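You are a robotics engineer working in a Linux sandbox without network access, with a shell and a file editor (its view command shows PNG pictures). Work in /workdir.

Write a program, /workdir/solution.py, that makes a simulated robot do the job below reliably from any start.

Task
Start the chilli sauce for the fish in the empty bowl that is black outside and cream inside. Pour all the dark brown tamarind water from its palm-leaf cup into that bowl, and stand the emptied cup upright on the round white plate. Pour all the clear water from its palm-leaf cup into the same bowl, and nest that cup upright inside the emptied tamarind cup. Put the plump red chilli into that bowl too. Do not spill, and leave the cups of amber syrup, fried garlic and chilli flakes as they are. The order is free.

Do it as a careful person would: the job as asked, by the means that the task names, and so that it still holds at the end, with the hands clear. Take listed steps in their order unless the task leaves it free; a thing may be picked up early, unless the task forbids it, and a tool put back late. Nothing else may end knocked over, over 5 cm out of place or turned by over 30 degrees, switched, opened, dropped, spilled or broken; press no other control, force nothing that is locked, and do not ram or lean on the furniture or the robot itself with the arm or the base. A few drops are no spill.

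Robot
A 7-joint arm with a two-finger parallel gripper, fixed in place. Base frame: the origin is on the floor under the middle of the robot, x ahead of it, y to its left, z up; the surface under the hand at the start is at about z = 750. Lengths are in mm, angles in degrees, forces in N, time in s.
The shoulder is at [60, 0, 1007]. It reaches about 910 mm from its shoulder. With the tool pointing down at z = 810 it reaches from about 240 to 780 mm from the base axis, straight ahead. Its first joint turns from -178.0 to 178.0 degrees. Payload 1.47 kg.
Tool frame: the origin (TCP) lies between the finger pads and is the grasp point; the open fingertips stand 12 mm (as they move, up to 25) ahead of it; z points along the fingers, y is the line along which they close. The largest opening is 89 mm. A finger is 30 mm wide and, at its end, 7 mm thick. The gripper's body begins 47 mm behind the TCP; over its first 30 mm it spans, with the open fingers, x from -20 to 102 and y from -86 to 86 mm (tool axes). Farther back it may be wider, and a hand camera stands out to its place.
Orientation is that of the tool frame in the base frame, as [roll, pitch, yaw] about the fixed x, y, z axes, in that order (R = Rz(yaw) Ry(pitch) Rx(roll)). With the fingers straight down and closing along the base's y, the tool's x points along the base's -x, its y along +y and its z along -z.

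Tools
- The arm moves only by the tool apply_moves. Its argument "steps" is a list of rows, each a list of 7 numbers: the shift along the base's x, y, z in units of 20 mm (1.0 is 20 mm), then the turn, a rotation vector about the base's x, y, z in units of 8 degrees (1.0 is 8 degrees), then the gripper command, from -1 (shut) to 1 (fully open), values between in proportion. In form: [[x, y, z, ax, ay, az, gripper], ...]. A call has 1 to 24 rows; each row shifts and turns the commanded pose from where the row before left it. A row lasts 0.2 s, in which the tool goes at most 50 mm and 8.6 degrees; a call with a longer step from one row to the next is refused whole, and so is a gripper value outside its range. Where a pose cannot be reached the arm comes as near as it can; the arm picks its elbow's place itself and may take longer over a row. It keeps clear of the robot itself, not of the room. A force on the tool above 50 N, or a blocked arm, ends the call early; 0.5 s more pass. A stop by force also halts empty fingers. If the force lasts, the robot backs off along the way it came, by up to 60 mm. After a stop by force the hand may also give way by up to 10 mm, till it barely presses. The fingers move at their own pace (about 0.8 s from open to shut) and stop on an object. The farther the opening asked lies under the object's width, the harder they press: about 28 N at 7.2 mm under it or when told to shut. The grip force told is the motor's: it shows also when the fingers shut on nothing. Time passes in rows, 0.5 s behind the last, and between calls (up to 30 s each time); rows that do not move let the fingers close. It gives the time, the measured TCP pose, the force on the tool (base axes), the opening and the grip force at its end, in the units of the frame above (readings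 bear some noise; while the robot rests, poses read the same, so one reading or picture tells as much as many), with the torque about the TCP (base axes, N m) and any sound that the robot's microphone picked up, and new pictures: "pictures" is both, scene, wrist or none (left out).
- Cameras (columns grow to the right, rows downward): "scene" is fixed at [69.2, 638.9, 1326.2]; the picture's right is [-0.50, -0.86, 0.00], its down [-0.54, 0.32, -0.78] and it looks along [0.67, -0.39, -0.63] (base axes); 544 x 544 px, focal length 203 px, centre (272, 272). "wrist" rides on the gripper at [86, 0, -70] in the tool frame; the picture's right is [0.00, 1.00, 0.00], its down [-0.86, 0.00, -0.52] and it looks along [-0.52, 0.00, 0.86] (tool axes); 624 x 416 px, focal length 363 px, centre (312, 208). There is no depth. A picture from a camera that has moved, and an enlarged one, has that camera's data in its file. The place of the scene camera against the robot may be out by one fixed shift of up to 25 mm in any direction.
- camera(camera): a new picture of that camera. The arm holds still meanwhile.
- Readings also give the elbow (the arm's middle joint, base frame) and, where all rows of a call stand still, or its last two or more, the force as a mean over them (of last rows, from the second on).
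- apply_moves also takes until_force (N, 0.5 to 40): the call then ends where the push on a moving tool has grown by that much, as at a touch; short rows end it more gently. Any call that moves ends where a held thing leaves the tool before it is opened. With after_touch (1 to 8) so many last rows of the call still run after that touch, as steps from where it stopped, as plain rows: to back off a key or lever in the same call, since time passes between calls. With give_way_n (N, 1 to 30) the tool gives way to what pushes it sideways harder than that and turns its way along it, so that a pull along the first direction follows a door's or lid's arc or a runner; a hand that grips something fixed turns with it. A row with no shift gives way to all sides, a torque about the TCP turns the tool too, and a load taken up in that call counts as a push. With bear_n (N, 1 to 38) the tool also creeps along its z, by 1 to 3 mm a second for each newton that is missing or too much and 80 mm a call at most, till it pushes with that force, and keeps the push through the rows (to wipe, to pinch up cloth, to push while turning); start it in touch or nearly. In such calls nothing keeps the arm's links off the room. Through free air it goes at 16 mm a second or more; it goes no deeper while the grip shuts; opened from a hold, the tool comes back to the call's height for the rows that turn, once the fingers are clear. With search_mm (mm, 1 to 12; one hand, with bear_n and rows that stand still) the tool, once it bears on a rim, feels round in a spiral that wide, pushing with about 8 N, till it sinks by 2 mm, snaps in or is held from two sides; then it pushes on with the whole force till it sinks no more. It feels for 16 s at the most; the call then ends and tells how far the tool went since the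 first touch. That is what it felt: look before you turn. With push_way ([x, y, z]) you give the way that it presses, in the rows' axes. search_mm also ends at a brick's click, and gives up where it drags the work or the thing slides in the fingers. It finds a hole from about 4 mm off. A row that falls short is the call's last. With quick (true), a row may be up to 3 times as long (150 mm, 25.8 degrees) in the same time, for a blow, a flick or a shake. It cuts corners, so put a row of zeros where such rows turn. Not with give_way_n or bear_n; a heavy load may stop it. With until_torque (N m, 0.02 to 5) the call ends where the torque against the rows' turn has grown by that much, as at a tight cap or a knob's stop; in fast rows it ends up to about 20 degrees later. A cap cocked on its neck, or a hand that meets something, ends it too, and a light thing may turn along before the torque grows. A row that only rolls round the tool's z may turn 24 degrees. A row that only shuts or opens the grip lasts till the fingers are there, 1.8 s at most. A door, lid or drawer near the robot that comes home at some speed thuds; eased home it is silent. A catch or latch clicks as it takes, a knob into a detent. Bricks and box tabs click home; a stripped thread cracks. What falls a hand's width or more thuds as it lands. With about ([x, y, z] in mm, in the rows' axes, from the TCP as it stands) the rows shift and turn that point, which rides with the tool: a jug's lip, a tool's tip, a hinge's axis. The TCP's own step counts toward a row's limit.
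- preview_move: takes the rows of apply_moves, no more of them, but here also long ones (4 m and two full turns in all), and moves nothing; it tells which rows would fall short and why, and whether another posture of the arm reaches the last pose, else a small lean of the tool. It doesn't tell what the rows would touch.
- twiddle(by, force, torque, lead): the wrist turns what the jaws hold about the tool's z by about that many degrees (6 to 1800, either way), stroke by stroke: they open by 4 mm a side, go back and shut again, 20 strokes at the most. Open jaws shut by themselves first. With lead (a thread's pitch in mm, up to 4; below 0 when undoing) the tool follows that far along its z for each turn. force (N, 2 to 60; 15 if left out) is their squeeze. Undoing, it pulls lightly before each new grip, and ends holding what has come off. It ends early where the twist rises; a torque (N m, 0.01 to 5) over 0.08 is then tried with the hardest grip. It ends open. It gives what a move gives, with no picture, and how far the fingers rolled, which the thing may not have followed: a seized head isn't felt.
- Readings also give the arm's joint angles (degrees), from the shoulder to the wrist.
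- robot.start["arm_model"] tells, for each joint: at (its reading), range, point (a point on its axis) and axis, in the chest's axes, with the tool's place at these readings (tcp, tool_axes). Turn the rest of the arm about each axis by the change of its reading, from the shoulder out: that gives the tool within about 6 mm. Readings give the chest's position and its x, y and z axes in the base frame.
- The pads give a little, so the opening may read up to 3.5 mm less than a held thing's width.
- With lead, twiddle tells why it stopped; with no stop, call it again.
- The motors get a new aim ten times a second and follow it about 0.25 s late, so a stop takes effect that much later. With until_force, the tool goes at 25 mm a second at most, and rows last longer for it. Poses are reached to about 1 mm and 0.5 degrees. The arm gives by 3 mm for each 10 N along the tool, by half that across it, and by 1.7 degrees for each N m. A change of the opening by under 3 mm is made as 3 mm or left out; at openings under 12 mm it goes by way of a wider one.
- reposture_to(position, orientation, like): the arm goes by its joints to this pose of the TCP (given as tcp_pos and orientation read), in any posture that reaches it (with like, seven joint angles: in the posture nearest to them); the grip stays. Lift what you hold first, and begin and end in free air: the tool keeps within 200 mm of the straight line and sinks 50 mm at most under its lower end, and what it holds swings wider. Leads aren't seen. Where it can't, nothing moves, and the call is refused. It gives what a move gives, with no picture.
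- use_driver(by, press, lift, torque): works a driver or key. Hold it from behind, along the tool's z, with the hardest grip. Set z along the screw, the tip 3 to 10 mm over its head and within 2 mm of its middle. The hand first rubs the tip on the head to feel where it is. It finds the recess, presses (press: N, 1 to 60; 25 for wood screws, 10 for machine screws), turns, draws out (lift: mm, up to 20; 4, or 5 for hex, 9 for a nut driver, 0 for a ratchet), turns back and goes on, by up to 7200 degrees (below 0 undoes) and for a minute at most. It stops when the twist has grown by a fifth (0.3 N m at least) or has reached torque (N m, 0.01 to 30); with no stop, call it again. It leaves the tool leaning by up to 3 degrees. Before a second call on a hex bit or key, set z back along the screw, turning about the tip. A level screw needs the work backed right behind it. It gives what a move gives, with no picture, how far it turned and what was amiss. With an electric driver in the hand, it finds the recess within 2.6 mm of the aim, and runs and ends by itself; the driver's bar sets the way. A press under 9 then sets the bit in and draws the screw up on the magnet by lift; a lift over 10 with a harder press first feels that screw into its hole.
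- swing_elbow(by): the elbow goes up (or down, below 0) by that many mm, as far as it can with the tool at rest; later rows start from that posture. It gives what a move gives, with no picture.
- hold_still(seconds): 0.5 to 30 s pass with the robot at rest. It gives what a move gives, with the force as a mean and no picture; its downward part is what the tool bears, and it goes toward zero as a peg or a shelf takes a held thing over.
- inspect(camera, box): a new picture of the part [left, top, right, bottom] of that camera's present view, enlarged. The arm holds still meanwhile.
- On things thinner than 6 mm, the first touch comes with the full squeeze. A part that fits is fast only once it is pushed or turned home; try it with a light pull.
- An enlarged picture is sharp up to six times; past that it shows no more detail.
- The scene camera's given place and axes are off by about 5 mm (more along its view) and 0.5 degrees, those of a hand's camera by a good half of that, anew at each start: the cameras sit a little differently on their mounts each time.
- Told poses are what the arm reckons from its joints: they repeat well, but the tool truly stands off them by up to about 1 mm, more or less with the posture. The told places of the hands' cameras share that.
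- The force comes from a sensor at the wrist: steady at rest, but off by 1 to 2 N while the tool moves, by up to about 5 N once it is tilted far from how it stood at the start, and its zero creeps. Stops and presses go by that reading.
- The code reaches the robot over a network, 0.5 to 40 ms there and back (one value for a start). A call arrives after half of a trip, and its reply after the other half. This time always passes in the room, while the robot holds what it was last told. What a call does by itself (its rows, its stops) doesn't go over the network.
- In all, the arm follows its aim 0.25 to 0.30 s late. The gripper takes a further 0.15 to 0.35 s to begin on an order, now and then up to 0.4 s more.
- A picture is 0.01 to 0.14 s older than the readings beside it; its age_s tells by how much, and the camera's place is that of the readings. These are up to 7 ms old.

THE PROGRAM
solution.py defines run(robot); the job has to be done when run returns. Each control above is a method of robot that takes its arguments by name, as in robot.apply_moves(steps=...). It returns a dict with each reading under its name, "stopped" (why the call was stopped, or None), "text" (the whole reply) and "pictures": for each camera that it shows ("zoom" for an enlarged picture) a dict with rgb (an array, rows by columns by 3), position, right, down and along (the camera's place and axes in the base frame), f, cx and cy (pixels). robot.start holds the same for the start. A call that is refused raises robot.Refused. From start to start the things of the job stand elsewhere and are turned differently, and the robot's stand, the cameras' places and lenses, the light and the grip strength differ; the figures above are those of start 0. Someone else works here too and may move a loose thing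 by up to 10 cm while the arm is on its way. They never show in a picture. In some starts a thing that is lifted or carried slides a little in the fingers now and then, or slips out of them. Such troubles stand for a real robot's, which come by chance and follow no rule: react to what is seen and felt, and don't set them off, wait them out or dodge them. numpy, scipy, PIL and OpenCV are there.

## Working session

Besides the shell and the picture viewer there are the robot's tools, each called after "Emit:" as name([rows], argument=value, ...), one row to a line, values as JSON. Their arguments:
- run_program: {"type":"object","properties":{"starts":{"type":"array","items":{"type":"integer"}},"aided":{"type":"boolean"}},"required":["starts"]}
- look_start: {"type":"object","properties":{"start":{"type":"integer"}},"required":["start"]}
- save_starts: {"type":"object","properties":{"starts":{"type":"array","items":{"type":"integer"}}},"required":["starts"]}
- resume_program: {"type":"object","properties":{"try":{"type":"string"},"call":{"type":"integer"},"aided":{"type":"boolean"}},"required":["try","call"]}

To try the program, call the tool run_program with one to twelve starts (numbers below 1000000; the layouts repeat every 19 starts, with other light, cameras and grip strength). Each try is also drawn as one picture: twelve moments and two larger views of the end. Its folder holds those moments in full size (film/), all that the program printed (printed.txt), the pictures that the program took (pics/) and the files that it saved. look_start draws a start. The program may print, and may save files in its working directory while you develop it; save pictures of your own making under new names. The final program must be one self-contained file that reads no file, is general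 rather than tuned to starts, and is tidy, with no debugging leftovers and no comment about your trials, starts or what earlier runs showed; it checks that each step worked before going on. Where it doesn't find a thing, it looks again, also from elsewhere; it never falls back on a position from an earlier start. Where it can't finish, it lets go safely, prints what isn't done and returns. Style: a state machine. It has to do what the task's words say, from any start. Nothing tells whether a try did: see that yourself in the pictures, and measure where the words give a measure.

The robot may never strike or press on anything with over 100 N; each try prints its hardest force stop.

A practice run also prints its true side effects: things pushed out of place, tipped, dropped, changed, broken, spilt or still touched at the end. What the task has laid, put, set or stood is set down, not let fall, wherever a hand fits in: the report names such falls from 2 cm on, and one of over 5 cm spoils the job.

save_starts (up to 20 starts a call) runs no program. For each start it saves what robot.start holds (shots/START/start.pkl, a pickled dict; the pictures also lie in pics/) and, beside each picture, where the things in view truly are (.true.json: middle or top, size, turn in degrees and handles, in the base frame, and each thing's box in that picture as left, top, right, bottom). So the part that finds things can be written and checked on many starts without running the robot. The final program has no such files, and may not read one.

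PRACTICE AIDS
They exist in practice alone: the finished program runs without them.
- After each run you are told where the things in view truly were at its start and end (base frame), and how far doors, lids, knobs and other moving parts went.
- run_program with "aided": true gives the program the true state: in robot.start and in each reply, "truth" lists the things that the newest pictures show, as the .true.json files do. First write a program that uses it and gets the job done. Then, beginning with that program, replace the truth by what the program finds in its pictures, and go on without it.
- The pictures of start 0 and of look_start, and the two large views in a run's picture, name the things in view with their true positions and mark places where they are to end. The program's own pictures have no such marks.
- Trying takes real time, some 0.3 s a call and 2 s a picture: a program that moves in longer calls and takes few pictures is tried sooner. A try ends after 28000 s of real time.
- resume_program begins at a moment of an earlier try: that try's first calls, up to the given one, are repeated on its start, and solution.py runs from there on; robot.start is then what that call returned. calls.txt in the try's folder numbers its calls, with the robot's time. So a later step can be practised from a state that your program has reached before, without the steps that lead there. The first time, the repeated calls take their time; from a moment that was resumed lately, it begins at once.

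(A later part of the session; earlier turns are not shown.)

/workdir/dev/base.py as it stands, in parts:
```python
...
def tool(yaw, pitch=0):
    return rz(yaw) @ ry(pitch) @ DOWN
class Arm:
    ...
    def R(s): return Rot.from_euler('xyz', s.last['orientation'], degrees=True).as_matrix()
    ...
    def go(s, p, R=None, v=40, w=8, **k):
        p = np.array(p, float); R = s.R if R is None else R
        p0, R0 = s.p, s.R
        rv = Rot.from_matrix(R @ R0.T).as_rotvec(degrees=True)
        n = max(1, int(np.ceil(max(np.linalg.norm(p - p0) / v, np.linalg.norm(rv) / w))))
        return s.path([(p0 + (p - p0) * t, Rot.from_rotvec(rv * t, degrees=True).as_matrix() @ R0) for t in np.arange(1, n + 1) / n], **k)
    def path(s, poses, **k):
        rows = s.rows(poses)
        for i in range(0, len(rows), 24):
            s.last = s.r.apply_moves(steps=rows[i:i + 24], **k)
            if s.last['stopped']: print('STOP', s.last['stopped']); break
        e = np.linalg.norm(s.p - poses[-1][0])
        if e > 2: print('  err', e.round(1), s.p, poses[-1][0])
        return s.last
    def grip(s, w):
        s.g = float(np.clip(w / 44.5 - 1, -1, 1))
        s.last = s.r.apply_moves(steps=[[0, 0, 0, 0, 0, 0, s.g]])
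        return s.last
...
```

Emit:
run_program(starts=[16], aided=true)

```text
start 16: the program ran to its end; ended at 62 s after 72 calls; force stops 0; side effects: none; picture: runs/002_start16/film.png
truly, at the start (base frame, mm): tamarind cup middle [459.0, 210.0, 772.0], turned -173.0 degrees; cereal bowl middle [449.0, 13.0, 784.0], turned 94.0 degrees; side plate middle [492.0, 531.0, 760.0], turned 98.0 degrees; water cup middle [608.0, 141.0, 774.0], turned -175.0 degrees; plump red chilli middle [554.0, -182.0, 759.0], turned -130.0 degrees
truly, at the end (base frame, mm): tamarind cup middle [459.0, 210.0, 772.0], turned -173.0 degrees; cereal bowl middle [449.0, 13.0, 784.0], turned 94.0 degrees; side plate middle [492.0, 531.0, 760.0], turned 98.0 degrees; water cup middle [608.0, 141.0, 774.0], turned -175.0 degrees; plump red chilli middle [554.0, -182.0, 759.0], turned -130.0 degrees; garlic cup middle [676.0, 370.0, 770.0], turned 28.0 degrees; palm syrup cup middle [712.0, -46.0, 770.0], turned -110.0 degrees; small banana leaf middle [822.0, 255.0, 771.0], its own corners [[765.0, 347.0, 775.0], [764.0, 170.0, 774.0], [878.0, 165.0, 770.0], [888.0, 341.0, 770.0]], 100% lying open; crispy fried fish middle [863.0, 250.0, 788.0], turned -95.0 degrees; chopping board middle [840.0, 256.0, 760.0], turned -91.0 degrees; kitchen paper middle [862.0, 245.0, 773.0], its own corners [[800.0, 380.0, 781.0], [777.0, 123.0, 785.0], [925.0, 109.0, 774.0], [947.0, 366.0, 789.0]], 100% lying open; fish sauce bottle middle [687.0, 521.0, 895.0], turned -90.0 degrees; cap middle [687.0, 521.0, 1034.0], turned -90.0 degrees; dark wooden spoon middle [876.0, -92.0, 764.0], turned -82.0 degrees; large banana leaf middle [857.0, -144.0, 754.0],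 its own corners [[761.0, 6.0, 778.0], [768.0, -303.0, 764.0], [960.0, -295.0, 750.0], [949.0, 14.0, 770.0]], 100% lying open
. 900.]
  err 15.0 [462.1 207.8 899.6] [459.  204.  885.4]
tamarind cup -90 0 [459. 204. 885.] [-90.3, -106.7, 58.6, 119.6, 90.4, 125.1, 175.4]
  err 23.5 [406.8 209.8 900.5] [383.34884758 210.         900.        ]
  err 23.7 [405.5 209.2 899.3] [383.34884758 210.         891.03163965]
tamarind cup 0 -30 [383. 210. 891.] [-58.5, -114.0, 65.6, 145.1, 90.8, 102.6, 168.3]
tamarind cup 60 -30 [421. 144. 891.] [-74.0, -85.4, 68.0, 152.5, 97.3, 104.5, 77.0]
  err 89.9 [421.9 185.6 900.5] [421.17442379 275.51581982 900.        ]
  err 89.0 [421.2 187.  900.4] [421.17442379 275.51581982 891.03163965]
tamarind cup -60 -30 [421. 276. 891.] [-58.0, -114.5, 69.3, 155.6, 105.7, 100.4, 136.2]
  err 36.1 [646.6 147.2 899.6] [682.18014681 141.         900.        ]
  err 47.4 [646.9 146.8 897.5] [682.18014681 141.         866.3908319 ]
water cup 0 31 [682. 141. 866.] [-153.8, -76.9, 88.3, 26.8, 85.1, 125.5, 175.7]
water cup 0 0 [614. 141. 887.] [-112.6, -88.9, 72.5, 93.2, 87.5, 107.1, 153.5]
water cup 45 0 [612. 145. 887.] [-112.0, -88.0, 73.2, 93.4, 87.2, 106.6, 109.1]
water cup 90 0 [608. 147. 887.] [-111.1, -88.5, 72.7, 94.4, 87.1, 107.0, 64.2]
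  err 2.5 [612.6 139.2 900.3] [612.24264069 136.75735931 900.        ]
  err 13.3 [612.4 139.4 900.4] [612.24264069 136.75735931 887.4       ]
water cup -45 0 [612. 137. 887.] [-114.1, -90.2, 69.2, 92.4, 89.2, 110.9, 175.3]
  err 6.2 [612.4 139.4 900.4] [608. 135. 900.]
  err 14.4 [612.4 139.4 900.4] [608.  135.  887.4]
water cup -90 0 [608. 135. 887.] [-114.1, -90.2, 69.2, 92.4, 89.2, 110.9, 175.3]
water cup 0 -30 [532. 141. 893.] [-75.2, -97.6, 76.3, 137.9, 101.0, 79.4, 147.8]
water cup 60 -30 [570.  75. 893.] [-108.3, -80.0, 77.1, 124.4, 102.8, 106.1, 71.2]
  err 41.6 [569.4 164.9 898.6] [570.17442379 206.51581982 900.        ]
  err 42.1 [569.3 164.8 898.6] [570.17442379 206.51581982 893.03163965]
water cup -60 -30 [570. 207. 893.] [-81.0, -100.0, 75.0, 124.3, 92.2, 78.2, 175.2]
clock: 61.9
tcp_pos: [569.3, 164.8, 898.6]
orientation: [-179.7, 29.8, 161.0]
contact_force: [-0.6, -0.6, 0.3]
ft_torque: [0.09, -0.05, 0.07]
width: 88.8
grasp_force: 0.1
joint angles: [-81.0, -100.0, 75.0, 124.3, 92.2, 78.2, 175.2]
elbow: [64.8, 295.0, 970.0]
out of reach, approached as far as the arm can: row 1 (row 1: joint 7 at its end (1 is at the shoulder); short by 7.0 mm and 7.0 degrees)
joints allow a turn about the tool's z of: [0.0, -350.0]
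chest position: [0.1, 0.0, 1007.0]
chest axes: [[1.0, 0.0, 0.0], [0.0, 1.0, 0.0], [0.0, 0.0, 1.0]]
```

```bash
cd /workdir; ls runs/002_start16 runs/002_start16/pics | head -40; cat runs/002_start16/printed.txt | head -30 | cut -c1-400; python3 -c "
import pickle,cv2,numpy as np
T,o=pickle.load(open('runs/002_start16/views.pkl','rb'))
ims=[]
for n,y,p,pic in o:
    c=np.array(T[n]['centre'])-pic['position']; u=pic['cx']+pic['f']*c@pic['right']/(c@pic['along']); v=pic['cy']+pic['f']*c@pic['down']/(c@pic['along'])
    im=cv2.getRectSubPix(pic['rgb'][:,:,::-1].copy(),(260,260),(float(u),float(v)))
    im=cv2.resize(im,(420,420),interpolation=cv2.INTER_CUBIC); cv2.putText(im,f'{y} {p}',(5,25),0,.8,(0,255,255),2); ims.append(im)
for k in (0,1):
    a=ims[9*k:9*k+9]
    cv2.imwrite(f'/tmp/v{k}.png',np.vstack([np.hstack(a[i:i+3]) for i in (0,3,6)]))
"
```

```text
runs/002_start16:
calls.txt
film
film.png
pics
printed.txt
solution.py
views.pkl

runs/002_start16/pics:
000_scene.json
000_scene.png
000_wrist.json
000_wrist.png
004_wrist.json
004_wrist.png
009_wrist.json
009_wrist.png
014_wrist.json
014_wrist.png
018_wrist.json
018_wrist.png
023_wrist.json
023_wrist.png
027_wrist.json
027_wrist.png
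032_wrist.json
032_wrist.png
036_wrist.json
036_wrist.png
041_wrist.json
041_wrist.png
045_wrist.json
045_wrist.png
050_wrist.json
050_wrist.png
055_wrist.json
055_wrist.png
059_wrist.json
059_wrist.png
[{'name': 'tamarind cup', 'centre': [459.0, 210.0, 772.0], 'size': [104.0, 64.0, 44.0], 'yaw': -173.0, 'tilt': 0, 'foot_top_z': [750.0, 794.0]}, {'name': 'cereal bowl', 'centre': [449.0, 13.0, 784.0], 'size': [150.0, 148.0, 68.0], 'yaw': 94.0, 'tilt': 0, 'foot_top_z': [750.0, 818.0]}, {'name': 'side plate', 'centre': [492.0, 531.0, 760.0], 'size': [200.0, 197.0, 20.0], 'yaw': 98.0, 'tilt': 0, 'foo
tamarind cup 0 31 [533. 210. 864.] [-122.4, -63.4, 108.9, 72.3, 54.7, 112.8, 171.8]
tamarind cup 0 0 [465. 210. 885.] [-74.2, -59.7, 84.0, 121.9, 60.7, 78.9, 165.1]
tamarind cup 45 0 [463. 214. 885.] [-72.7, -50.8, 86.9, 122.7, 54.1, 72.1, 124.6]
tamarind cup 90 0 [459. 216. 885.] [-70.8, -41.5, 89.4, 124.5, 46.7, 65.3, 84.6]
  err 2.6 [462.4 208.2 900.2] [463.24264069 205.75735931 900.        ]
  err 14.1 [462.7 207.4 899.4] [463.24264069 205.75735931 885.4       ]
tamarind cup -45 0 [463. 206. 885.] [-91.0, -107.6, 57.9, 119.6, 91.1, 126.1, 175.4]
  err 4.8 [462.1 207.7 899.6] [459. 204. 900.]
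  err 15.0 [462.1 207.8 899.6] [459.  204.  885.4]
tamarind cup -90 0 [459. 204. 885.] [-90.3, -106.7, 58.6, 119.6, 90.4, 125.1, 175.4]
  err 23.5 [406.8 209.8 900.5] [383.34884758 210.         900.        ]
  err 23.7 [405.5 209.2 899.3] [383.34884758 210.         891.03163965]
tamarind cup 0 -30 [383. 210. 891.] [-58.5, -114.0, 65.6, 145.1, 90.8, 102.6, 168.3]
tamarind cup 60 -30 [421. 144. 891.] [-74.0, -85.4, 68.0, 152.5, 97.3, 104.5, 77.0]
  err 89.9 [421.9 185.6 900.5] [421.17442379 275.51581982 900.        ]
  err 89.0 [421.2 187.  900.4] [421.17442379 275.51581982 891.03163965]
tamarind cup -60 -30 [421. 276. 891.] [-58.0, -114.5, 69.3, 155.6, 105.7, 100.4, 136.2]
  err 36.1 [646.6 147.2 899.6] [682.18014681 141.         900.        ]
  err 47.4 [646.9 146.8 897.5] [682.18014681 141.         866.3908319 ]
water cup 0 31 [682. 141. 866.] [-153.8, -76.9, 88.3, 26.8, 85.1, 125.5, 175.7]
water cup 0 0 [614. 141. 887.] [-112.6, -88.9, 72.5, 93.2, 87.5, 107.1, 153.5]
water cup 45 0 [612. 145. 887.] [-112.0, -88.0, 73.2, 93.4, 87.2, 106.6, 109.1]
water cup 90 0 [608. 147. 887.] [-111.1, -88.5, 72.7, 94.4, 87.1, 107.0, 64.2]
  err 2.5 [612.6 139.2 900.3] [612.24264069 136.75735931 900.        ]
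  err 13.3 [612.4 139.4 900.4] [612.24264069 136.75735931 887.4       ]
water cup -45 0 [612. 137. 887.] [-114.1, -90.2, 69.2, 92.4, 89.2, 110.9, 175.3]
  err 6.2 [612.4 139.4 900.4] [608. 135. 900.]
  err 14.4 [612.4 139.4 900.4] [608.  135.  887.4]
water cup -90 0 [608. 135. 887.] [-114.1, -90.2, 69.2, 92.4, 89.2, 110.9, 175.3]
```

View /tmp/v0.png

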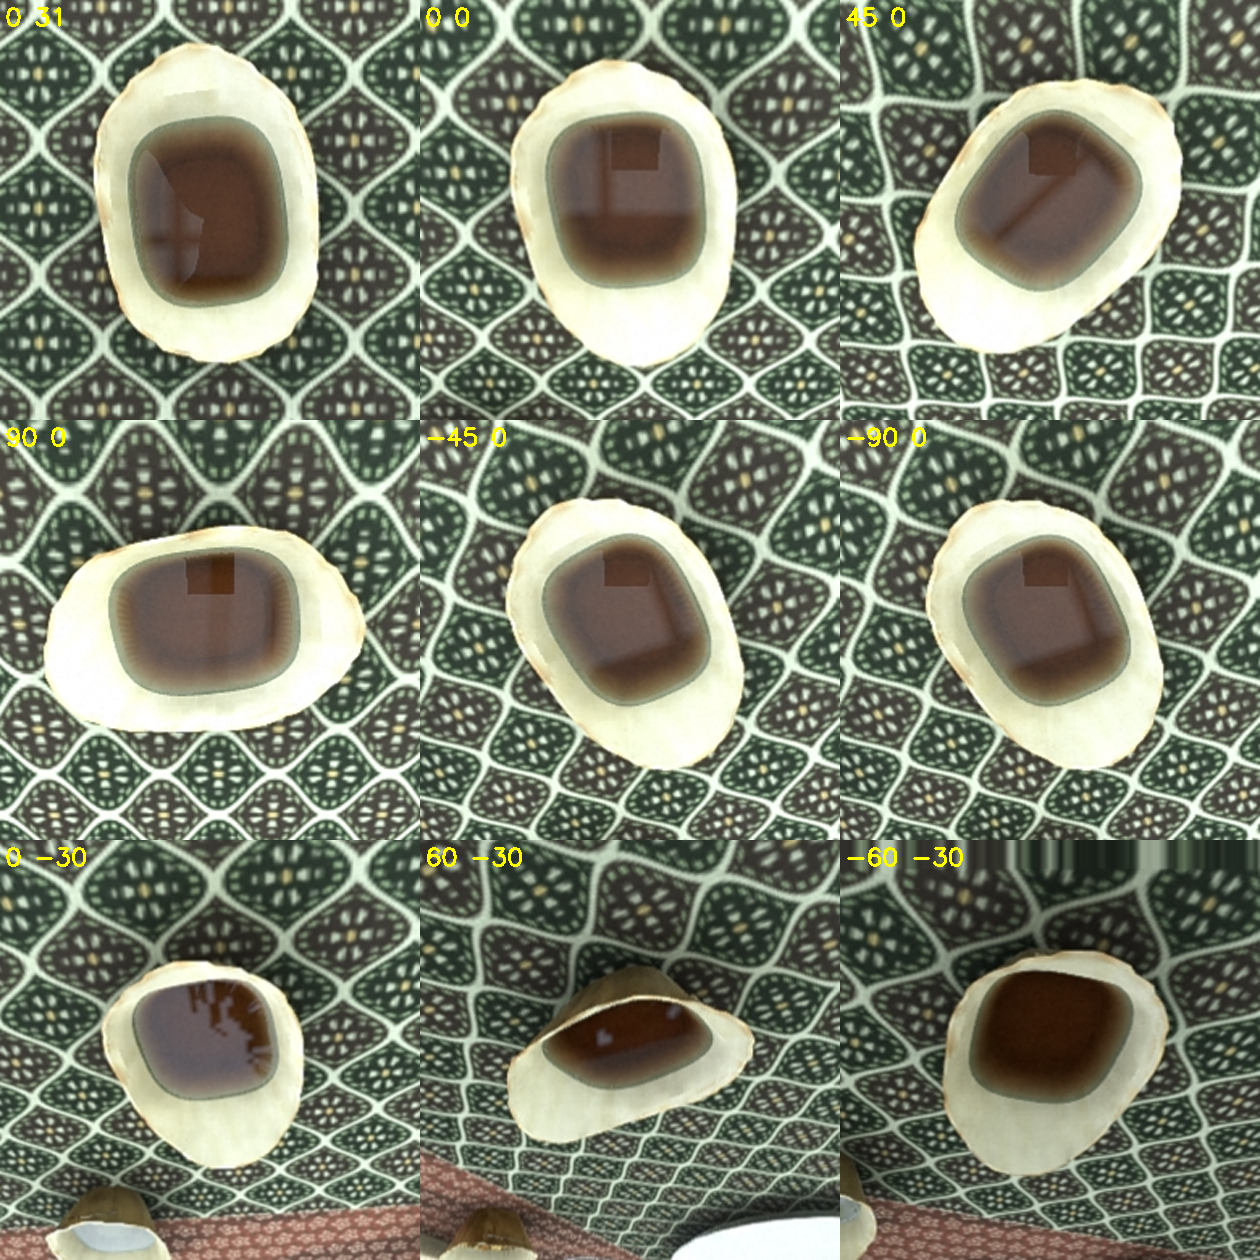

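View /tmp/v1.png

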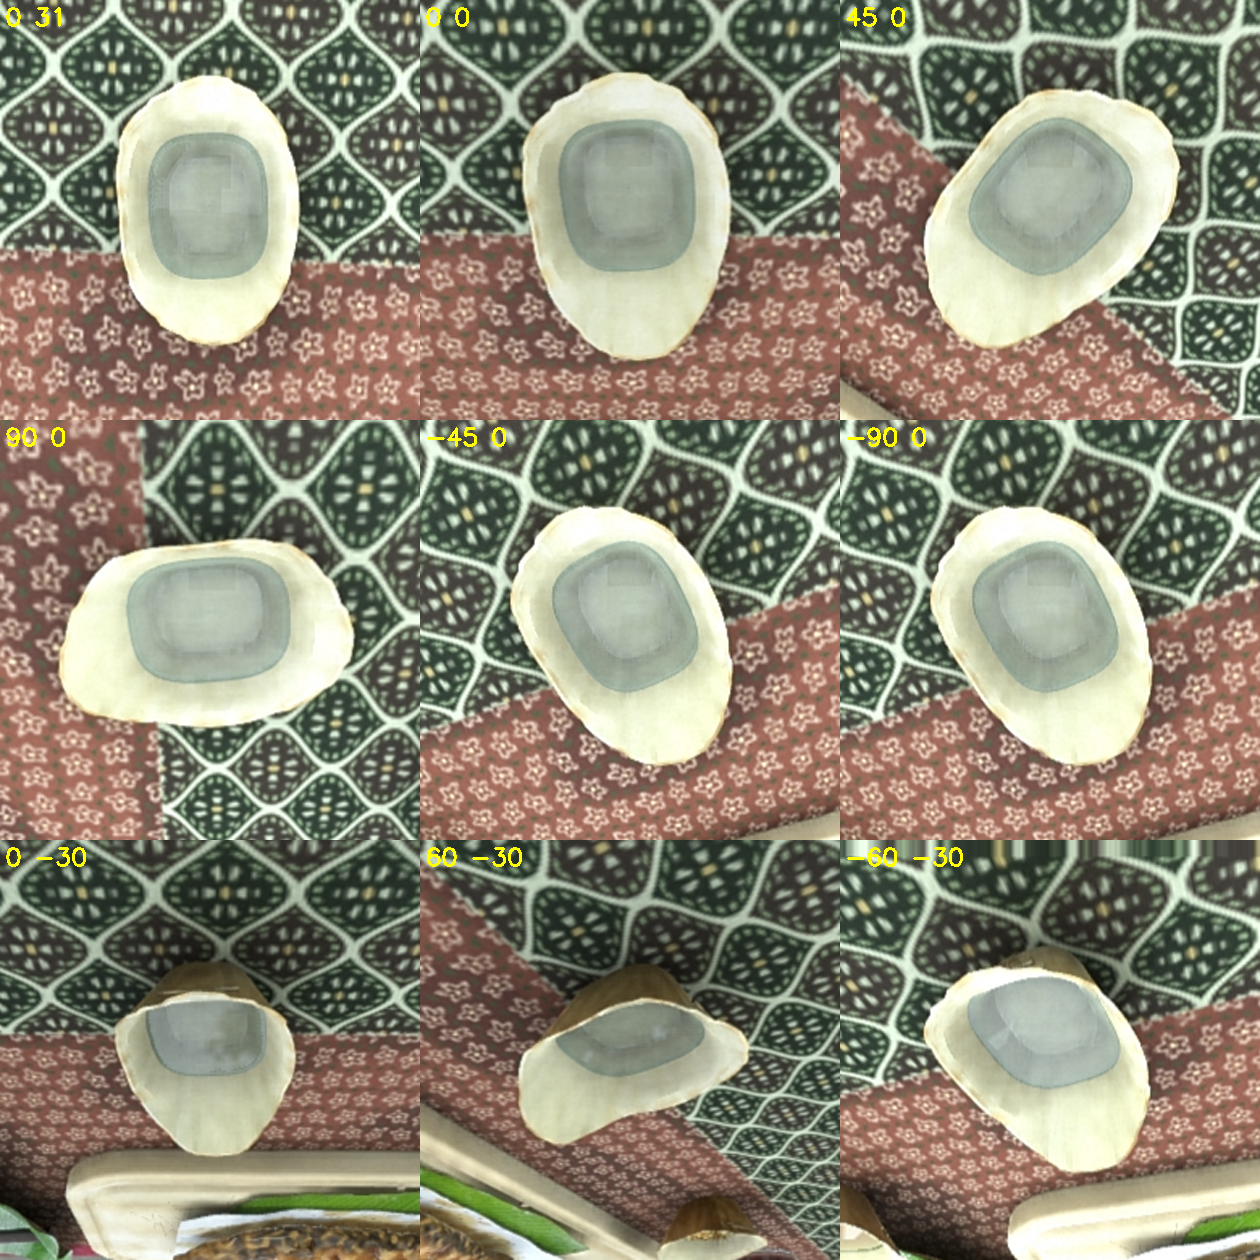

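```bash
cd /workdir; cat > dev/rimfit.py <<'E'
import pickle,cv2,numpy as np
from scipy.optimize import least_squares
from scipy.spatial.transform import Rotation as Rot
from scipy import ndimage as ndi
T,o=pickle.load(open('runs/002_start16/views.pkl','rb'))
def proj(pic,P):
    c=P-pic['position']; d=c@pic['along']
    return np.stack([pic['cx']+pic['f']*(c@pic['right'])/d, pic['cy']+pic['f']*(c@pic['down'])/d],-1)
D=[]
for n,y,p,pic in o:
    g=cv2.GaussianBlur(pic['rgb'].astype(np.float32),(0,0),0.6)
    m=(g[...,:2].min(-1)>150)&(g[...,0]>g[...,1]-10)
    m=ndi.binary_fill_holes(m)
    m=cv2.morphologyEx(m.astype(np.uint8),cv2.MORPH_OPEN,cv2.getStructuringElement(cv2.MORPH_ELLIPSE,(13,13)))
    l,_=ndi.label(m); u,v=proj(pic,np.array(T[n]['centre'])+[0,0,12]).astype(int)
    m=l==l[v,u]
    if l[v,u]==0: print('skip',n,y,p); continue
    sd=ndi.distance_transform_edt(~m)-ndi.distance_transform_edt(m); sd=sd-0.5*np.sign(sd)
    D.append((n,pic,sd))
th=np.linspace(0,2*np.pi,72,endpoint=False)
K=6
B=np.stack([np.ones_like(th)]+[f(k*th) for k in range(1,K+1) for f in (np.cos,np.sin)],1)
nb=B.shape[1]
def rim(x,n):
    r=B@x[:nb]; z=B@x[nb:2*nb]; s=np.array(T[n]['size'])
    P=np.stack([r*np.cos(th)*s[0]/2,r*np.sin(th)*s[1]/2,z*s[2]],1)
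    return P
def world(x,n):
    a=np.radians(T[n]['yaw']); R=Rot.from_euler('z',a).as_matrix()
    return rim(x,n)@R.T+np.r_[T[n]['centre'][:2],750]
def cam(pic,x):
    A=np.stack([pic['right'],pic['down'],pic['along']],1); A2=A@Rot.from_rotvec(x[-3:]*0.01).as_matrix()
    return dict(pic,position=pic['position']+A@x[-6:-3],right=A2[:,0],down=A2[:,1],along=A2[:,2])
def res(x):
    r=[]
    for n,pic,sd in D:
        uv=proj(cam(pic,x),world(x,n))-0.5
        r.append(ndi.map_coordinates(sd,uv.T[::-1],order=1,mode='nearest'))
    r.append(x[-6:-3]/3); r.append(x[-3:]/.5)
    return np.concatenate(r)
x=np.zeros(2*nb+6); x[0]=1; x[nb]=.9
s=least_squares(res,x,loss='soft_l1',diff_step=None,x_scale=np.r_[np.ones(2*nb)*.02,np.ones(6)])
x=s.x; print(np.abs(res(x)).mean(), x[-6:])
np.set_printoptions(suppress=True,precision=3,linewidth=150)
print(x[:nb],x[nb:2*nb])
print(np.c_[np.degrees(th),rim(x,'tamarind cup'),rim(x,'water cup')][::3].round(1))
ims=[]
for n,pic,sd in D:
    im=pic['rgb'][:,:,::-1].copy(); uv=proj(cam(pic,x),world(x,n))
    cv2.polylines(im,[(uv*16-8).astype(np.int32)],True,(0,0,255),1,cv2.LINE_AA,4)
    ims.append(cv2.getRectSubPix(im,(240,240),tuple(map(float,uv.mean(0)))))
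ims+= [ims[0]*0]*18
cv2.imwrite('/tmp/a.png',np.vstack([np.hstack(ims[i:i+6]) for i in (0,6,12)]))
E
python3 dev/rimfit.py
```

```text
0.7739411345592128 [ 0.72783108 -0.09442305 -0.11297525  0.05717252  0.09054921 -0.59798378]
[ 1.055 -0.    -0.008 -0.086  0.002  0.001 -0.001 -0.012  0.001  0.008 -0.011  0.015  0.001] [ 0.784 -0.098  0.003  0.108  0.003 -0.029 -0.001  0.006 -0.002  0.01   0.    -0.014 -0.008]
[[  0.   51.    0.   33.7  47.1   0.   36.8]
 [ 15.   48.6   8.   33.5  44.8   7.4  36.5]
 [ 30.   44.5  15.8  33.4  41.1  14.6  36.4]
 [ 45.   39.1  24.1  32.3  36.1  22.2  35.3]
 [ 60.   29.3  31.2  31.   27.   28.8  33.8]
 [ 75.   15.1  34.7  30.7  13.9  32.   33.5]
 [ 90.    0.   35.1  30.8   0.   32.3  33.6]
 [105.  -14.9  34.2  30.6 -13.7  31.5  33.4]
 [120.  -29.1  31.   31.9 -26.8  28.6  34.8]
 [135.  -39.5  24.3  36.2 -36.4  22.4  39.5]
 [150.  -44.9  15.9  41.5 -41.4  14.7  45.2]
 [165.  -48.1   7.9  44.1 -44.4   7.3  48.1]
 [180.  -50.2   0.   44.1 -46.3   0.   48.1]
 [195.  -49.7  -8.2  43.4 -45.9  -7.6  47.3]
 [210.  -46.1 -16.4  41.5 -42.5 -15.1  45.3]
 [225.  -39.4 -24.3  37.1 -36.4 -22.4  40.5]
 [240.  -29.  -30.9  32.1 -26.8 -28.5  35. ]
 [255.  -15.2 -34.8  29.9 -14.  -32.1  32.7]
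 [270.   -0.  -36.2  30.4  -0.  -33.4  33.2]
 [285.   15.3 -35.2  30.8  14.1 -32.4  33.6]
 [300.   29.1 -31.   30.4  26.8 -28.6  33.2]
 [315.   38.9 -24.   31.3  35.9 -22.1  34.2]
 [330.   45.3 -16.1  33.2  41.8 -14.8  36.3]
 [345.   49.7  -8.2  34.1  45.8  -7.5  37.2]]
```

View /tmp/a.png

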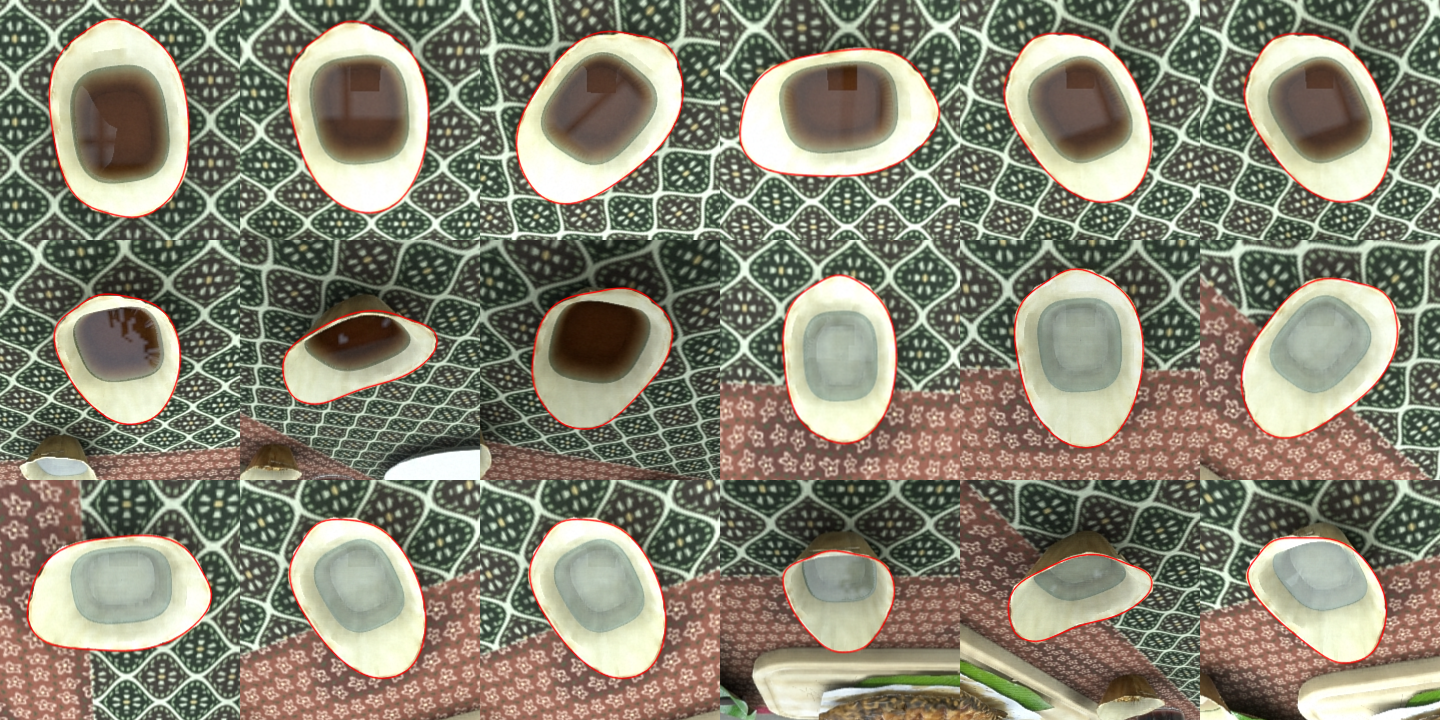

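```bash
cd /workdir; cat > dev/kin.py <<'E'
class Kin:
    def __init__(s, start):
        m = start['arm_model']; A = np.array(start['chest axes']).T; o = np.array(start['chest position'])
        s.q0 = np.array(m['at']); s.lim = np.array(m['range'])
        s.pt = np.array(m['point']) @ A.T + o; s.ax = np.array(m['axis']) @ A.T
        s.ax /= np.linalg.norm(s.ax, axis=1)[:, None]
        s.tcp = A @ m['tcp'] + o; s.R0 = A @ np.array(m['tool_axes']).T
    def fk(s, q):
        R, t = np.eye(3), np.zeros(3); P = []; A = []
        for i, Ri in enumerate(Rot.from_rotvec(s.ax * np.radians(np.array(q) - s.q0)[:, None]).as_matrix()):
            P.append(R @ s.pt[i] + t); A.append(R @ s.ax[i])
            t = t + R @ (s.pt[i] - Ri @ s.pt[i]); R = R @ Ri
        return R @ s.tcp + t, R @ s.R0, np.array(P), np.array(A)
    def ik(s, p, R, q=None):
        if q is None:
            az = np.degrees(np.arctan2(p[1], p[0] - 60)); yaw = np.degrees(np.arctan2(-R[1, 0], -R[0, 0]))
            q = [az, 10, 0, 80, 0, 70, (az - yaw) % 360 - 180]
        q = np.array(q, float)
        for _ in range(60):
            pc, Rc, P, A = s.fk(q)
            e = np.r_[(p - pc) / 300, Rot.from_matrix(R @ Rc.T).as_rotvec()]
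            if np.abs(e).max() < 1e-4: break
            J = np.vstack([np.cross(A, pc - P).T / 300, A.T]); J[:, 2] = 0
            dq = J.T @ np.linalg.solve(J @ J.T + 1e-4 * np.eye(6), e)
            q += np.degrees(dq * min(1, .4 / np.abs(dq).max()))
        return q, np.abs(e).max() < 1e-3
def rpy(R): return [float(v) for v in Rot.from_matrix(R).as_euler('xyz', degrees=True)]
E
cat > /tmp/t.py <<'E'
exec(open('dev/base.py').read()); exec(open('dev/kin.py').read())
np.set_printoptions(suppress=True,precision=1,linewidth=150)
s=pickle.load(open('shots/16/start.pkl','rb')); k=Kin(s)
print(k.fk([-81.0, -100.0, 75.0, 124.3, 92.2, 78.2, 175.2])[0], k.fk(np.zeros(7))[2], k.fk(np.zeros(7))[0])
for b in [(273,-92),(331,125),(480,220)]:
  az=np.degrees(np.arctan2(b[1],b[0]-60))
  for rel in (-120,-90,-60,-45):
    q=None
    for t in (0,20,40,60,80,100):
        R=tool(az+rel,t); p=np.array([b[0],b[1],835.])-R@np.array([-50,0,0])
        q,ok=k.ik(p,R,q)
        if t in (0,80,100): print(b,rel,t,q,ok,k.fk(q)[2][[3,4,6]].ravel())
for p,yaw,pit in [((683,362,780),180,0),((683,362,900),180,0),((408,607,900),180,0),((278,29,775),180,0),((500,100,1150),180,31),((350,100,1150),180,31)]:
    print(p,k.ik(np.array(p,float),tool(yaw,pit)))
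E
python3 /tmp/t.py
```

```text
[569.6 164.9 898.7] [[  60.1   -0.  1007. ]
 [  60.1   -0.  1007. ]
 [  60.2   -0.  1300. ]
 [ 112.7    0.  1300. ]
 [  35.1    0.1 1642.4]
 [  35.1    0.1 1642.4]
 [ -40.9   -0.  1739.5]] [ -40.9   -0.  1889.3]
(273, -92) -120 0 [-13.8 -29.9   0.  168.4   0.   41.4 -50.4] True [ -37.3   23.9 1287.2  239.3  -43.9 1081.9  313.1  -62.2  984.8]
(273, -92) -120 80 [ -83.6   -3.8    0.   166.3   58.3   89.1 -165. ] True [  63.8  -32.8 1302.8   83.4 -208.6  999.4  161.6 -174.9  910.3]
(273, -92) -120 100 [ -90.2   22.9    0.   155.6   53.4  100.9 -178.8] True [  59.7 -162.3 1256.5   59.4 -248.9  916.2  147.7 -185.2  858.2]
(273, -92) -90 0 [-11.2 -36.8   0.  172.5   0.   44.2 -77.8] True [ -70.6   25.9 1273.1  218.3  -31.2 1081.9  292.8  -46.1  984.8]
(273, -92) -90 80 [ -69.7   10.2    0.   147.2   43.2   96.4 -164.6] True [  96.2  -97.4 1285.9  166.6 -287.6  999.3  217.9 -219.5  910.3]
(273, -92) -90 100 [ -73.6   30.5    0.   136.8   42.   109.6 -171.5] True [ 115.1 -186.2 1232.6  157.7 -330.7  915.4  211.1 -235.4  858.2]
(273, -92) -60 0 [ -11.5  -45.8    0.   177.     0.    48.9 -108.2] True [-109.9   34.7 1248.8  192.8  -27.  1081.9  267.2  -42.3  984.8]
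(273, -92) -60 80 [ -54.9   20.5    0.   130.9   29.1  105.2 -166.3] True [ 147.3 -124.  1263.1  280.9 -314.2  999.9  289.1 -229.9  910.3]
(273, -92) -60 100 [ -57.3   38.6    0.   119.4   29.9  119.5 -169.1] True [ 181.1 -188.2 1203.3  289.4 -356.7  914.9  291.1 -247.2  858.2]
(273, -92) -45 0 [ -13.1  -50.6    0.   179.     0.    51.6 -124.8] True [-127.8   44.  1233.6  180.6  -28.1 1081.9  254.5  -45.5  984.8]
(273, -92) -45 80 [ -47.2   24.3    0.   124.3   22.1  109.3 -168.5] True [ 174.6 -123.7 1252.3  340.7 -303.4 1000.5  324.2 -221.1  910.3]
(273, -92) -45 100 [ -49.    42.1    0.   112.1   23.3  124.2 -169.9] True [ 214.5 -177.5 1189.3  358.4 -343.   915.1  330.6 -237.2  858.2]
(331, 125) -120 0 [ 32.4 -14.4   0.  156.4   0.   38.  -52.4] True [  41.6  -11.7 1303.8  271.3  134.2 1081.9  335.6  174.8  984.8]
(331, 125) -120 80 [ -22.4    2.     0.   159.3   70.6   85.9 -162.1] True [ 118.2  -23.9 1297.9  287.6  -93.8  998.4  318.3  -13.3  910.3]
(331, 125) -120 100 [ -29.9   24.9    0.   150.2   66.2  102.  -175.4] True [ 208.4  -85.2 1250.6  300.9 -138.3  916.   316.7  -30.6  858.2]
(331, 125) -90 0 [ 34.3 -19.5   0.  160.8   0.   38.7 -80.5] True [  20.3  -27.1 1300.7  247.2  127.7 1081.9  310.1  170.4  984.8]
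(331, 125) -90 80 [ -14.4   16.5    0.   137.9   50.2   96.4 -160.3] True [ 189.6  -33.2 1272.9  400.8  -87.3  997.6  389.2   -1.1  910.3]
(331, 125) -90 100 [ -18.5   34.7    0.   128.    50.4  111.5 -166.5] True [ 259.1  -66.7 1218.1  425.9 -122.7  914.2  396.4  -16.8  858.2]
(331, 125) -60 0 [  33.8  -25.6    0.   165.5    0.    40.1 -111. ] True [  -5.7  -44.  1293.9  226.9  111.7 1081.9  290.1  153.9  984.8]
(331, 125) -60 80 [  -2.9   28.2    0.   118.2   33.7  108.5 -161.8] True [ 244.6   -9.4 1240.4  498.6  -22.3  998.3  444.4   44.9  910.3]
(331, 125) -60 100 [  -5.5   45.1    0.   106.3   36.2  124.2 -163.3] True [ 303.5  -23.2 1176.7  534.5  -45.3  913.1  458.6   34.9  858.2]
(331, 125) -45 0 [  32.5  -28.6    0.   167.6    0.    41.  -127.3] True [ -19.2  -50.3 1289.4  219.9  101.6 1081.9  284.1  142.3  984.8]
(331, 125) -45 80 [   3.5   32.9    0.   109.7   25.8  114.1 -164.5] True [ 263.    12.6 1224.4  532.    29.3  999.3  461.3   77.   910.3]
(331, 125) -45 100 [   1.6   49.9    0.    96.5   28.8  130.6 -164.3] True [ 317.9    7.2 1155.6  572.1   14.2  913.4  477.6   71.   858.2]
(480, 220) -120 0 [ 32.6  16.    0.  120.    0.   44.  -55. ] True [ 170.5   70.7 1274.2  418.   229.1 1081.9  482.   270.   984.8]
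(480, 220) -120 80 [  -0.2   20.3    0.   132.6   87.4   80.1 -152.6] True [ 211.2   -0.4 1263.4  435.9   -1.1  993.6  474.3   81.3  910.3]
(480, 220) -120 100 [  -6.4   35.2    0.   127.4   89.2  100.7 -162.3] True [ 270.5  -23.6 1216.2  446.1  -43.2  912.7  473.6   63.9  858.2]
(480, 220) -90 0 [ 33.7  12.    0.  125.6   0.   42.4 -84. ] True [ 153.7   62.4 1282.6  393.5  222.2 1081.9  456.8  264.3  984.8]
(480, 220) -90 80 [   0.3   36.1    0.   106.    62.1   98.1 -146.6] True [ 275.4    1.2 1212.6  546.7    2.7  989.7  544.4   97.   910.3]
(480, 220) -90 100 [  -3.5   50.5    0.    97.    68.3  114.8 -149.5] True [ 319.   -15.8 1153.   568.1  -31.   905.9  552.5   81.6  858.2]
(480, 220) -60 0 [  33.2    7.9    0.   131.2    0.    40.9 -114.5] True [ 137.3   50.5 1290.   374.1  205.3 1081.9  437.7  246.8  984.8]
(480, 220) -60 80 [   6.2   54.6    0.    72.6   45.4  120.5 -144.8] True [ 327.8   29.  1133.8  645.6   63.4  988.4  597.3  145.7  910.3]
(480, 220) -60 100 [   3.4   72.8    0.    54.9   58.6  137.7 -136.7] True [ 355.    17.4 1043.6  673.    36.1  895.9  612.   136.4  858.2]
(480, 220) -45 0 [  32.3    6.1    0.   133.6    0.    40.3 -130.4] True [ 130.5   44.5 1292.7  367.9  194.4 1081.9  432.3  234.9  984.8]
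(480, 220) -45 80 [  10.2   66.7    0.    50.3   39.6  134.4 -144.8] True [ 345.4   51.3 1074.5  680.4  111.5  988.3  612.5  178.6  910.3]
(480, 220) -45 100 [   6.3  101.6    0.     4.4   73.7  158.  -111.7] False [334.8  30.4 896.4 683.2  68.9 876.2 604.8 163.3 864.3]
(683, 362, 780) (array([30.2, 71.1,  0. , 35.8,  0. , 73.1, 30.2]), np.True_)
(683, 362, 900) (array([30.2, 55.7,  0. , 44.8,  0. , 79.1, 30.2]), np.False_)
(408, 607, 900) (array([60.2, 56.4,  0. , 42.8,  0. , 80.8, 60.2]), np.True_)
(278, 29, 775) (array([  7.6, -25.3,   0. , 179. ,   0. ,  26.4,   7.6]), np.True_)
(500, 100, 1150) (array([ 16.3, -27.2,   0. , 124.5, -10.4,  53.2,  20.4]), np.True_)
(350, 100, 1150) (array([ 29.4, -55.1,   0. , 139.5, -15.7,  68.7,  31.6]), np.True_)
```

```bash
cd /workdir; cat > dev/e2.py <<'E'
def zoom(robot, P, half=25):
    c = robot.start['pictures']['scene']; d = np.array(P) - c['position']
    u = c['cx'] + c['f'] * (d @ c['right']) / (d @ c['along']); v = c['cy'] + c['f'] * (d @ c['down']) / (d @ c['along'])
    return robot.inspect(camera='scene', box=[int(u - half), int(v - half), int(u + half), int(v + half)])['pictures']['zoom']
def run(robot):
    np.set_printoptions(suppress=True, precision=1, linewidth=150)
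    a = Arm(robot); k = Kin(robot.start)
    T = {t['name']: t for t in robot.start['truth']}
    def jump(p, R):
        q, ok = k.ik(np.array(p, float), R)
        a.last = robot.reposture_to(position=[float(v) for v in p], orientation=rpy(R), like=[float(v) for v in q])
        print('jump', q, a.last['joint angles'], a.last['clock'])
    def st(t): print(t, a.last['clock'], a.p, a.last['joint angles'], a.last['width'], a.last['grasp_force'], a.last['contact_force'], a.last['ft_torque'])
    out = []
    b = np.array(T['cereal bowl']['centre']); az = np.degrees(np.arctan2(b[1], b[0] - 60))
    pl = np.array(T['side plate']['centre'])
    for name, flip, rimz in (('tamarind cup', 0, 30.5), ('water cup', 180, 33.5)):
        c = np.array(T[name]['centre']); yaw = T[name]['yaw'] + flip
        if flip: yaw = T[name]['yaw']
        R = tool(yaw)
        jump([c[0], c[1], 900], R)
        a.go([c[0], c[1], 750 + rimz]); st('down'); out.append(a.pic())
        a.grip(60); st('grip')
        a.go(a.p + [0, 0, 100], v=15); st('up'); out.append(a.pic())
        h = az - 90
        lip = np.array([-50., 0, -3])
        R = tool(h); L = np.r_[b[:2] + 10 * np.array([np.cos(np.radians(h)), np.sin(np.radians(h))]), 870]
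        a.go(L - R @ lip, R, v=15, w=4); st('over')
        for t in (10, 20, 30, 40, 50, 60, 70, 80, 90):
            R = tool(h, t); L[2] = max(835, 870 - t)
            a.go(L - R @ lip, R, v=10, w=2); st(t)
            out.append(a.pic()); out.append(zoom(robot, b + [0, 0, 50], 35))
        a.path([(L + [0, 0, 90 - t] * np.array(.5) - tool(h, t) @ lip, tool(h, t)) for t in range(85, -1, -5)]); st('back')
        out.append(a.pic())
        a.go([pl[0], pl[1], 880], tool(180), v=25, w=6); st('plate')
        a.go([pl[0], pl[1], 820]); out.append(a.pic())
        a.go([pl[0], pl[1], 775], v=3, until_force=3); st('touch'); out.append(a.pic()); out.append(zoom(robot, pl, 25))
        a.grip(89); st('open')
        a.go(a.p + [0, 0, 100]); out.append(a.pic()); out.append(zoom(robot, pl, 25))
    print(a.last['text'])
    pickle.dump(out, open('views.pkl', 'wb'))
E
cat dev/base.py dev/kin.py dev/e2.py > solution.py
cat > dev/sheet.py <<'E'
import sys,pickle,cv2,numpy as np,glob
def sheet(ims,fn,cols=4,w=390,h=260):
    o=[]
    for i,im in enumerate(ims):
        lab=str(i)
        if isinstance(im,tuple): lab,im=im
        s=min(w/im.shape[1],h/im.shape[0]); im=cv2.resize(im,None,fx=s,fy=s,interpolation=cv2.INTER_AREA)
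        c=np.zeros((h,w,3),np.uint8); c[:im.shape[0],:im.shape[1]]=im[:h,:w]; cv2.putText(c,lab,(3,18),0,.55,(0,255,255),2); o.append(c)
    while len(o)%cols: o.append(o[0]*0)
    cv2.imwrite(fn,np.vstack([np.hstack(o[i:i+cols]) for i in range(0,len(o),cols)]))
if __name__=='__main__':
    fs=sorted(glob.glob(sys.argv[1]+'/pics/*.png')); a=int(sys.argv[2]); b=int(sys.argv[3])
    fs=[f for f in fs if a<=int(f.split('/')[-1].split('_')[0])<=b and (len(sys.argv)<5 or sys.argv[4] in f.split('/')[-1])]
    sheet([(f.split('/')[-1][:-4],cv2.imread(f)) for f in fs],'/tmp/a.png')
E
```

```text
(no output)
```

Emit:
run_program(starts=[16], aided=true)

```text
start 16: the program ran to its end; ended at 84 s after 92 calls; force stops 0; side effects: none; picture: runs/003_start16/film.png
truly, at the start (base frame, mm): tamarind cup middle [459.0, 210.0, 772.0], turned -173.0 degrees; cereal bowl middle [449.0, 13.0, 784.0], turned 94.0 degrees; side plate middle [492.0, 531.0, 760.0], turned 98.0 degrees; water cup middle [608.0, 141.0, 774.0], turned -175.0 degrees; plump red chilli middle [554.0, -182.0, 759.0], turned -130.0 degrees
truly, at the end (base frame, mm): tamarind cup middle [492.0, 531.0, 778.0], turned -179.0 degrees; cereal bowl middle [449.0, 13.0, 784.0], turned 94.0 degrees; side plate middle [492.0, 531.0, 760.0], turned 98.0 degrees; water cup middle [608.0, 141.0, 774.0], turned -175.0 degrees; plump red chilli middle [554.0, -182.0, 759.0], turned -130.0 degrees; fish sauce bottle middle [687.0, 521.0, 895.0], turned -90.0 degrees; garlic cup middle [676.0, 370.0, 770.0], turned 28.0 degrees; platter's banana leaf middle [846.0, 598.0, 760.0], its own corners [[809.0, 675.0, 756.0], [796.0, 525.0, 758.0], [878.0, 530.0, 790.0], [897.0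, 671.0, 756.0]], 100% lying open; oval platter middle [845.0, 605.0, 764.0], turned -94.0 degrees
.4, 105.1, -0.6, 43.1, 10.0] 59.6 0.1 [-0.4, -0.1, -0.3] [0.02, -0.06, -0.01]
up 49.2 [607.7 141.7 883.4] [14.0, 22.9, 0.6, 100.9, -0.5, 56.2, 9.9] 59.6 0.1 [0.0, 0.4, -0.7] [-0.05, 0.02, 0.01]
over 54.2 [447.3  53.6 868.2] [4.3, -6.4, 3.5, 141.7, 0.8, 44.8, -85.2] 59.6 0.1 [-0.2, 0.1, 0.1] [-0.01, -0.01, 0.0]
10 55.7 [447.8  52.5 865.9] [3.9, -6.1, -0.5, 142.2, 14.3, 44.5, -98.5] 59.6 0.0 [0.2, -0.1, -0.1] [0.03, 0.04, 0.0]
20 57.4 [447.9  50.2 863.6] [3.0, -4.6, -4.4, 141.6, 27.0, 47.3, -112.3] 59.6 0.2 [-0.7, -0.3, 0.1] [0.05, -0.08, -0.04]
30 59.2 [447.6  48.3 862. ] [1.1, -1.5, -7.9, 139.6, 37.5, 53.5, -124.8] 59.6 0.0 [-0.8, 0.5, -0.3] [-0.03, -0.09, -0.05]
40 60.9 [448.5  42.8 866. ] [-2.1, 2.4, -10.8, 136.8, 45.2, 62.2, -134.6] 59.6 0.1 [-0.9, 0.2, 0.2] [-0.01, -0.09, -0.1]
50 62.7 [447.8  37.4 871.3] [-5.8, 7.3, -13.0, 133.5, 50.5, 72.1, -141.8] 59.6 0.1 [-1.4, 0.5, 0.0] [-0.02, -0.11, -0.17]
60 64.2 [448.8  30.3 877. ] [-9.9, 13.2, -14.2, 129.9, 54.7, 82.2, -147.8] 59.6 0.1 [-1.3, 0.6, -0.4] [0.05, -0.08, -0.2]
70 66.0 [448.7  23.5 880.8] [-14.1, 19.9, -14.3, 125.8, 57.5, 92.3, -152.2] 59.6 0.0 [-1.3, 0.7, -0.2] [0.02, -0.05, -0.21]
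80 67.7 [448.3  14.3 883.5] [-18.8, 27.3, -13.3, 121.5, 59.7, 101.9, -156.2] 59.6 0.1 [-1.6, 0.8, -0.5] [0.09, -0.03, -0.3]
90 69.4 [449.1   6.3 885.1] [-23.1, 35.0, -11.3, 116.9, 61.4, 110.7, -159.2] 59.6 0.0 [-1.7, 0.7, -0.2] [0.08, 0.01, -0.29]
back 73.6 [448.3  53.  876.9] [1.4, -7.4, 6.3, 141.1, 1.3, 46.2, -84.7] 59.6 0.1 [-0.7, 0.2, -0.5] [-0.01, -0.08, 0.0]
plate 78.3 [492.2 531.1 880.1] [44.5, 50.8, 12.0, 56.7, -9.5, 73.5, 54.6] 59.6 0.1 [0.1, 0.1, -0.2] [0.0, 0.02, 0.0]
STOP stopped in row 8: the force on the tool changed by as much as was asked; the commanded pose now lies on the row's line, as far along as the tool got
  err 30.5 [492.2 530.5 805.5] [492. 531. 775.]
touch 81.4 [492.2 530.5 805.5] [44.3, 54.6, 11.3, 62.5, -10.1, 63.9, 55.0] 60.1 0.6 [-0.8, -0.3, 0.6] [0.0, -0.05, 0.0]
open 82.7 [492.2 530.4 805.4] [44.3, 54.6, 11.3, 62.5, -10.1, 63.9, 55.0] 88.8 0.3 [-0.4, -0.2, -0.3] [0.02, -0.05, 0.0]
clock: 84.0
tcp_pos: [491.8, 530.8, 904.9]
orientation: [-179.9, 0.1, 0.4]
contact_force: [-0.1, 0.1, -0.1]
ft_torque: [0.0, -0.01, 0.01]
width: 88.8
grasp_force: 0.0
joint angles: [45.0, 50.1, 11.6, 53.8, -8.9, 76.9, 54.2]
elbow: [234.9, 190.0, 1155.0]
joints allow a turn about the tool's z of: [130.0, -240.0]
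chest position: [0.1, 0.0, 1007.0]
chest axes: [[1.0, 0.0, 0.0], [0.0, 1.0, 0.0], [0.0, 0.0, 1.0]]
```

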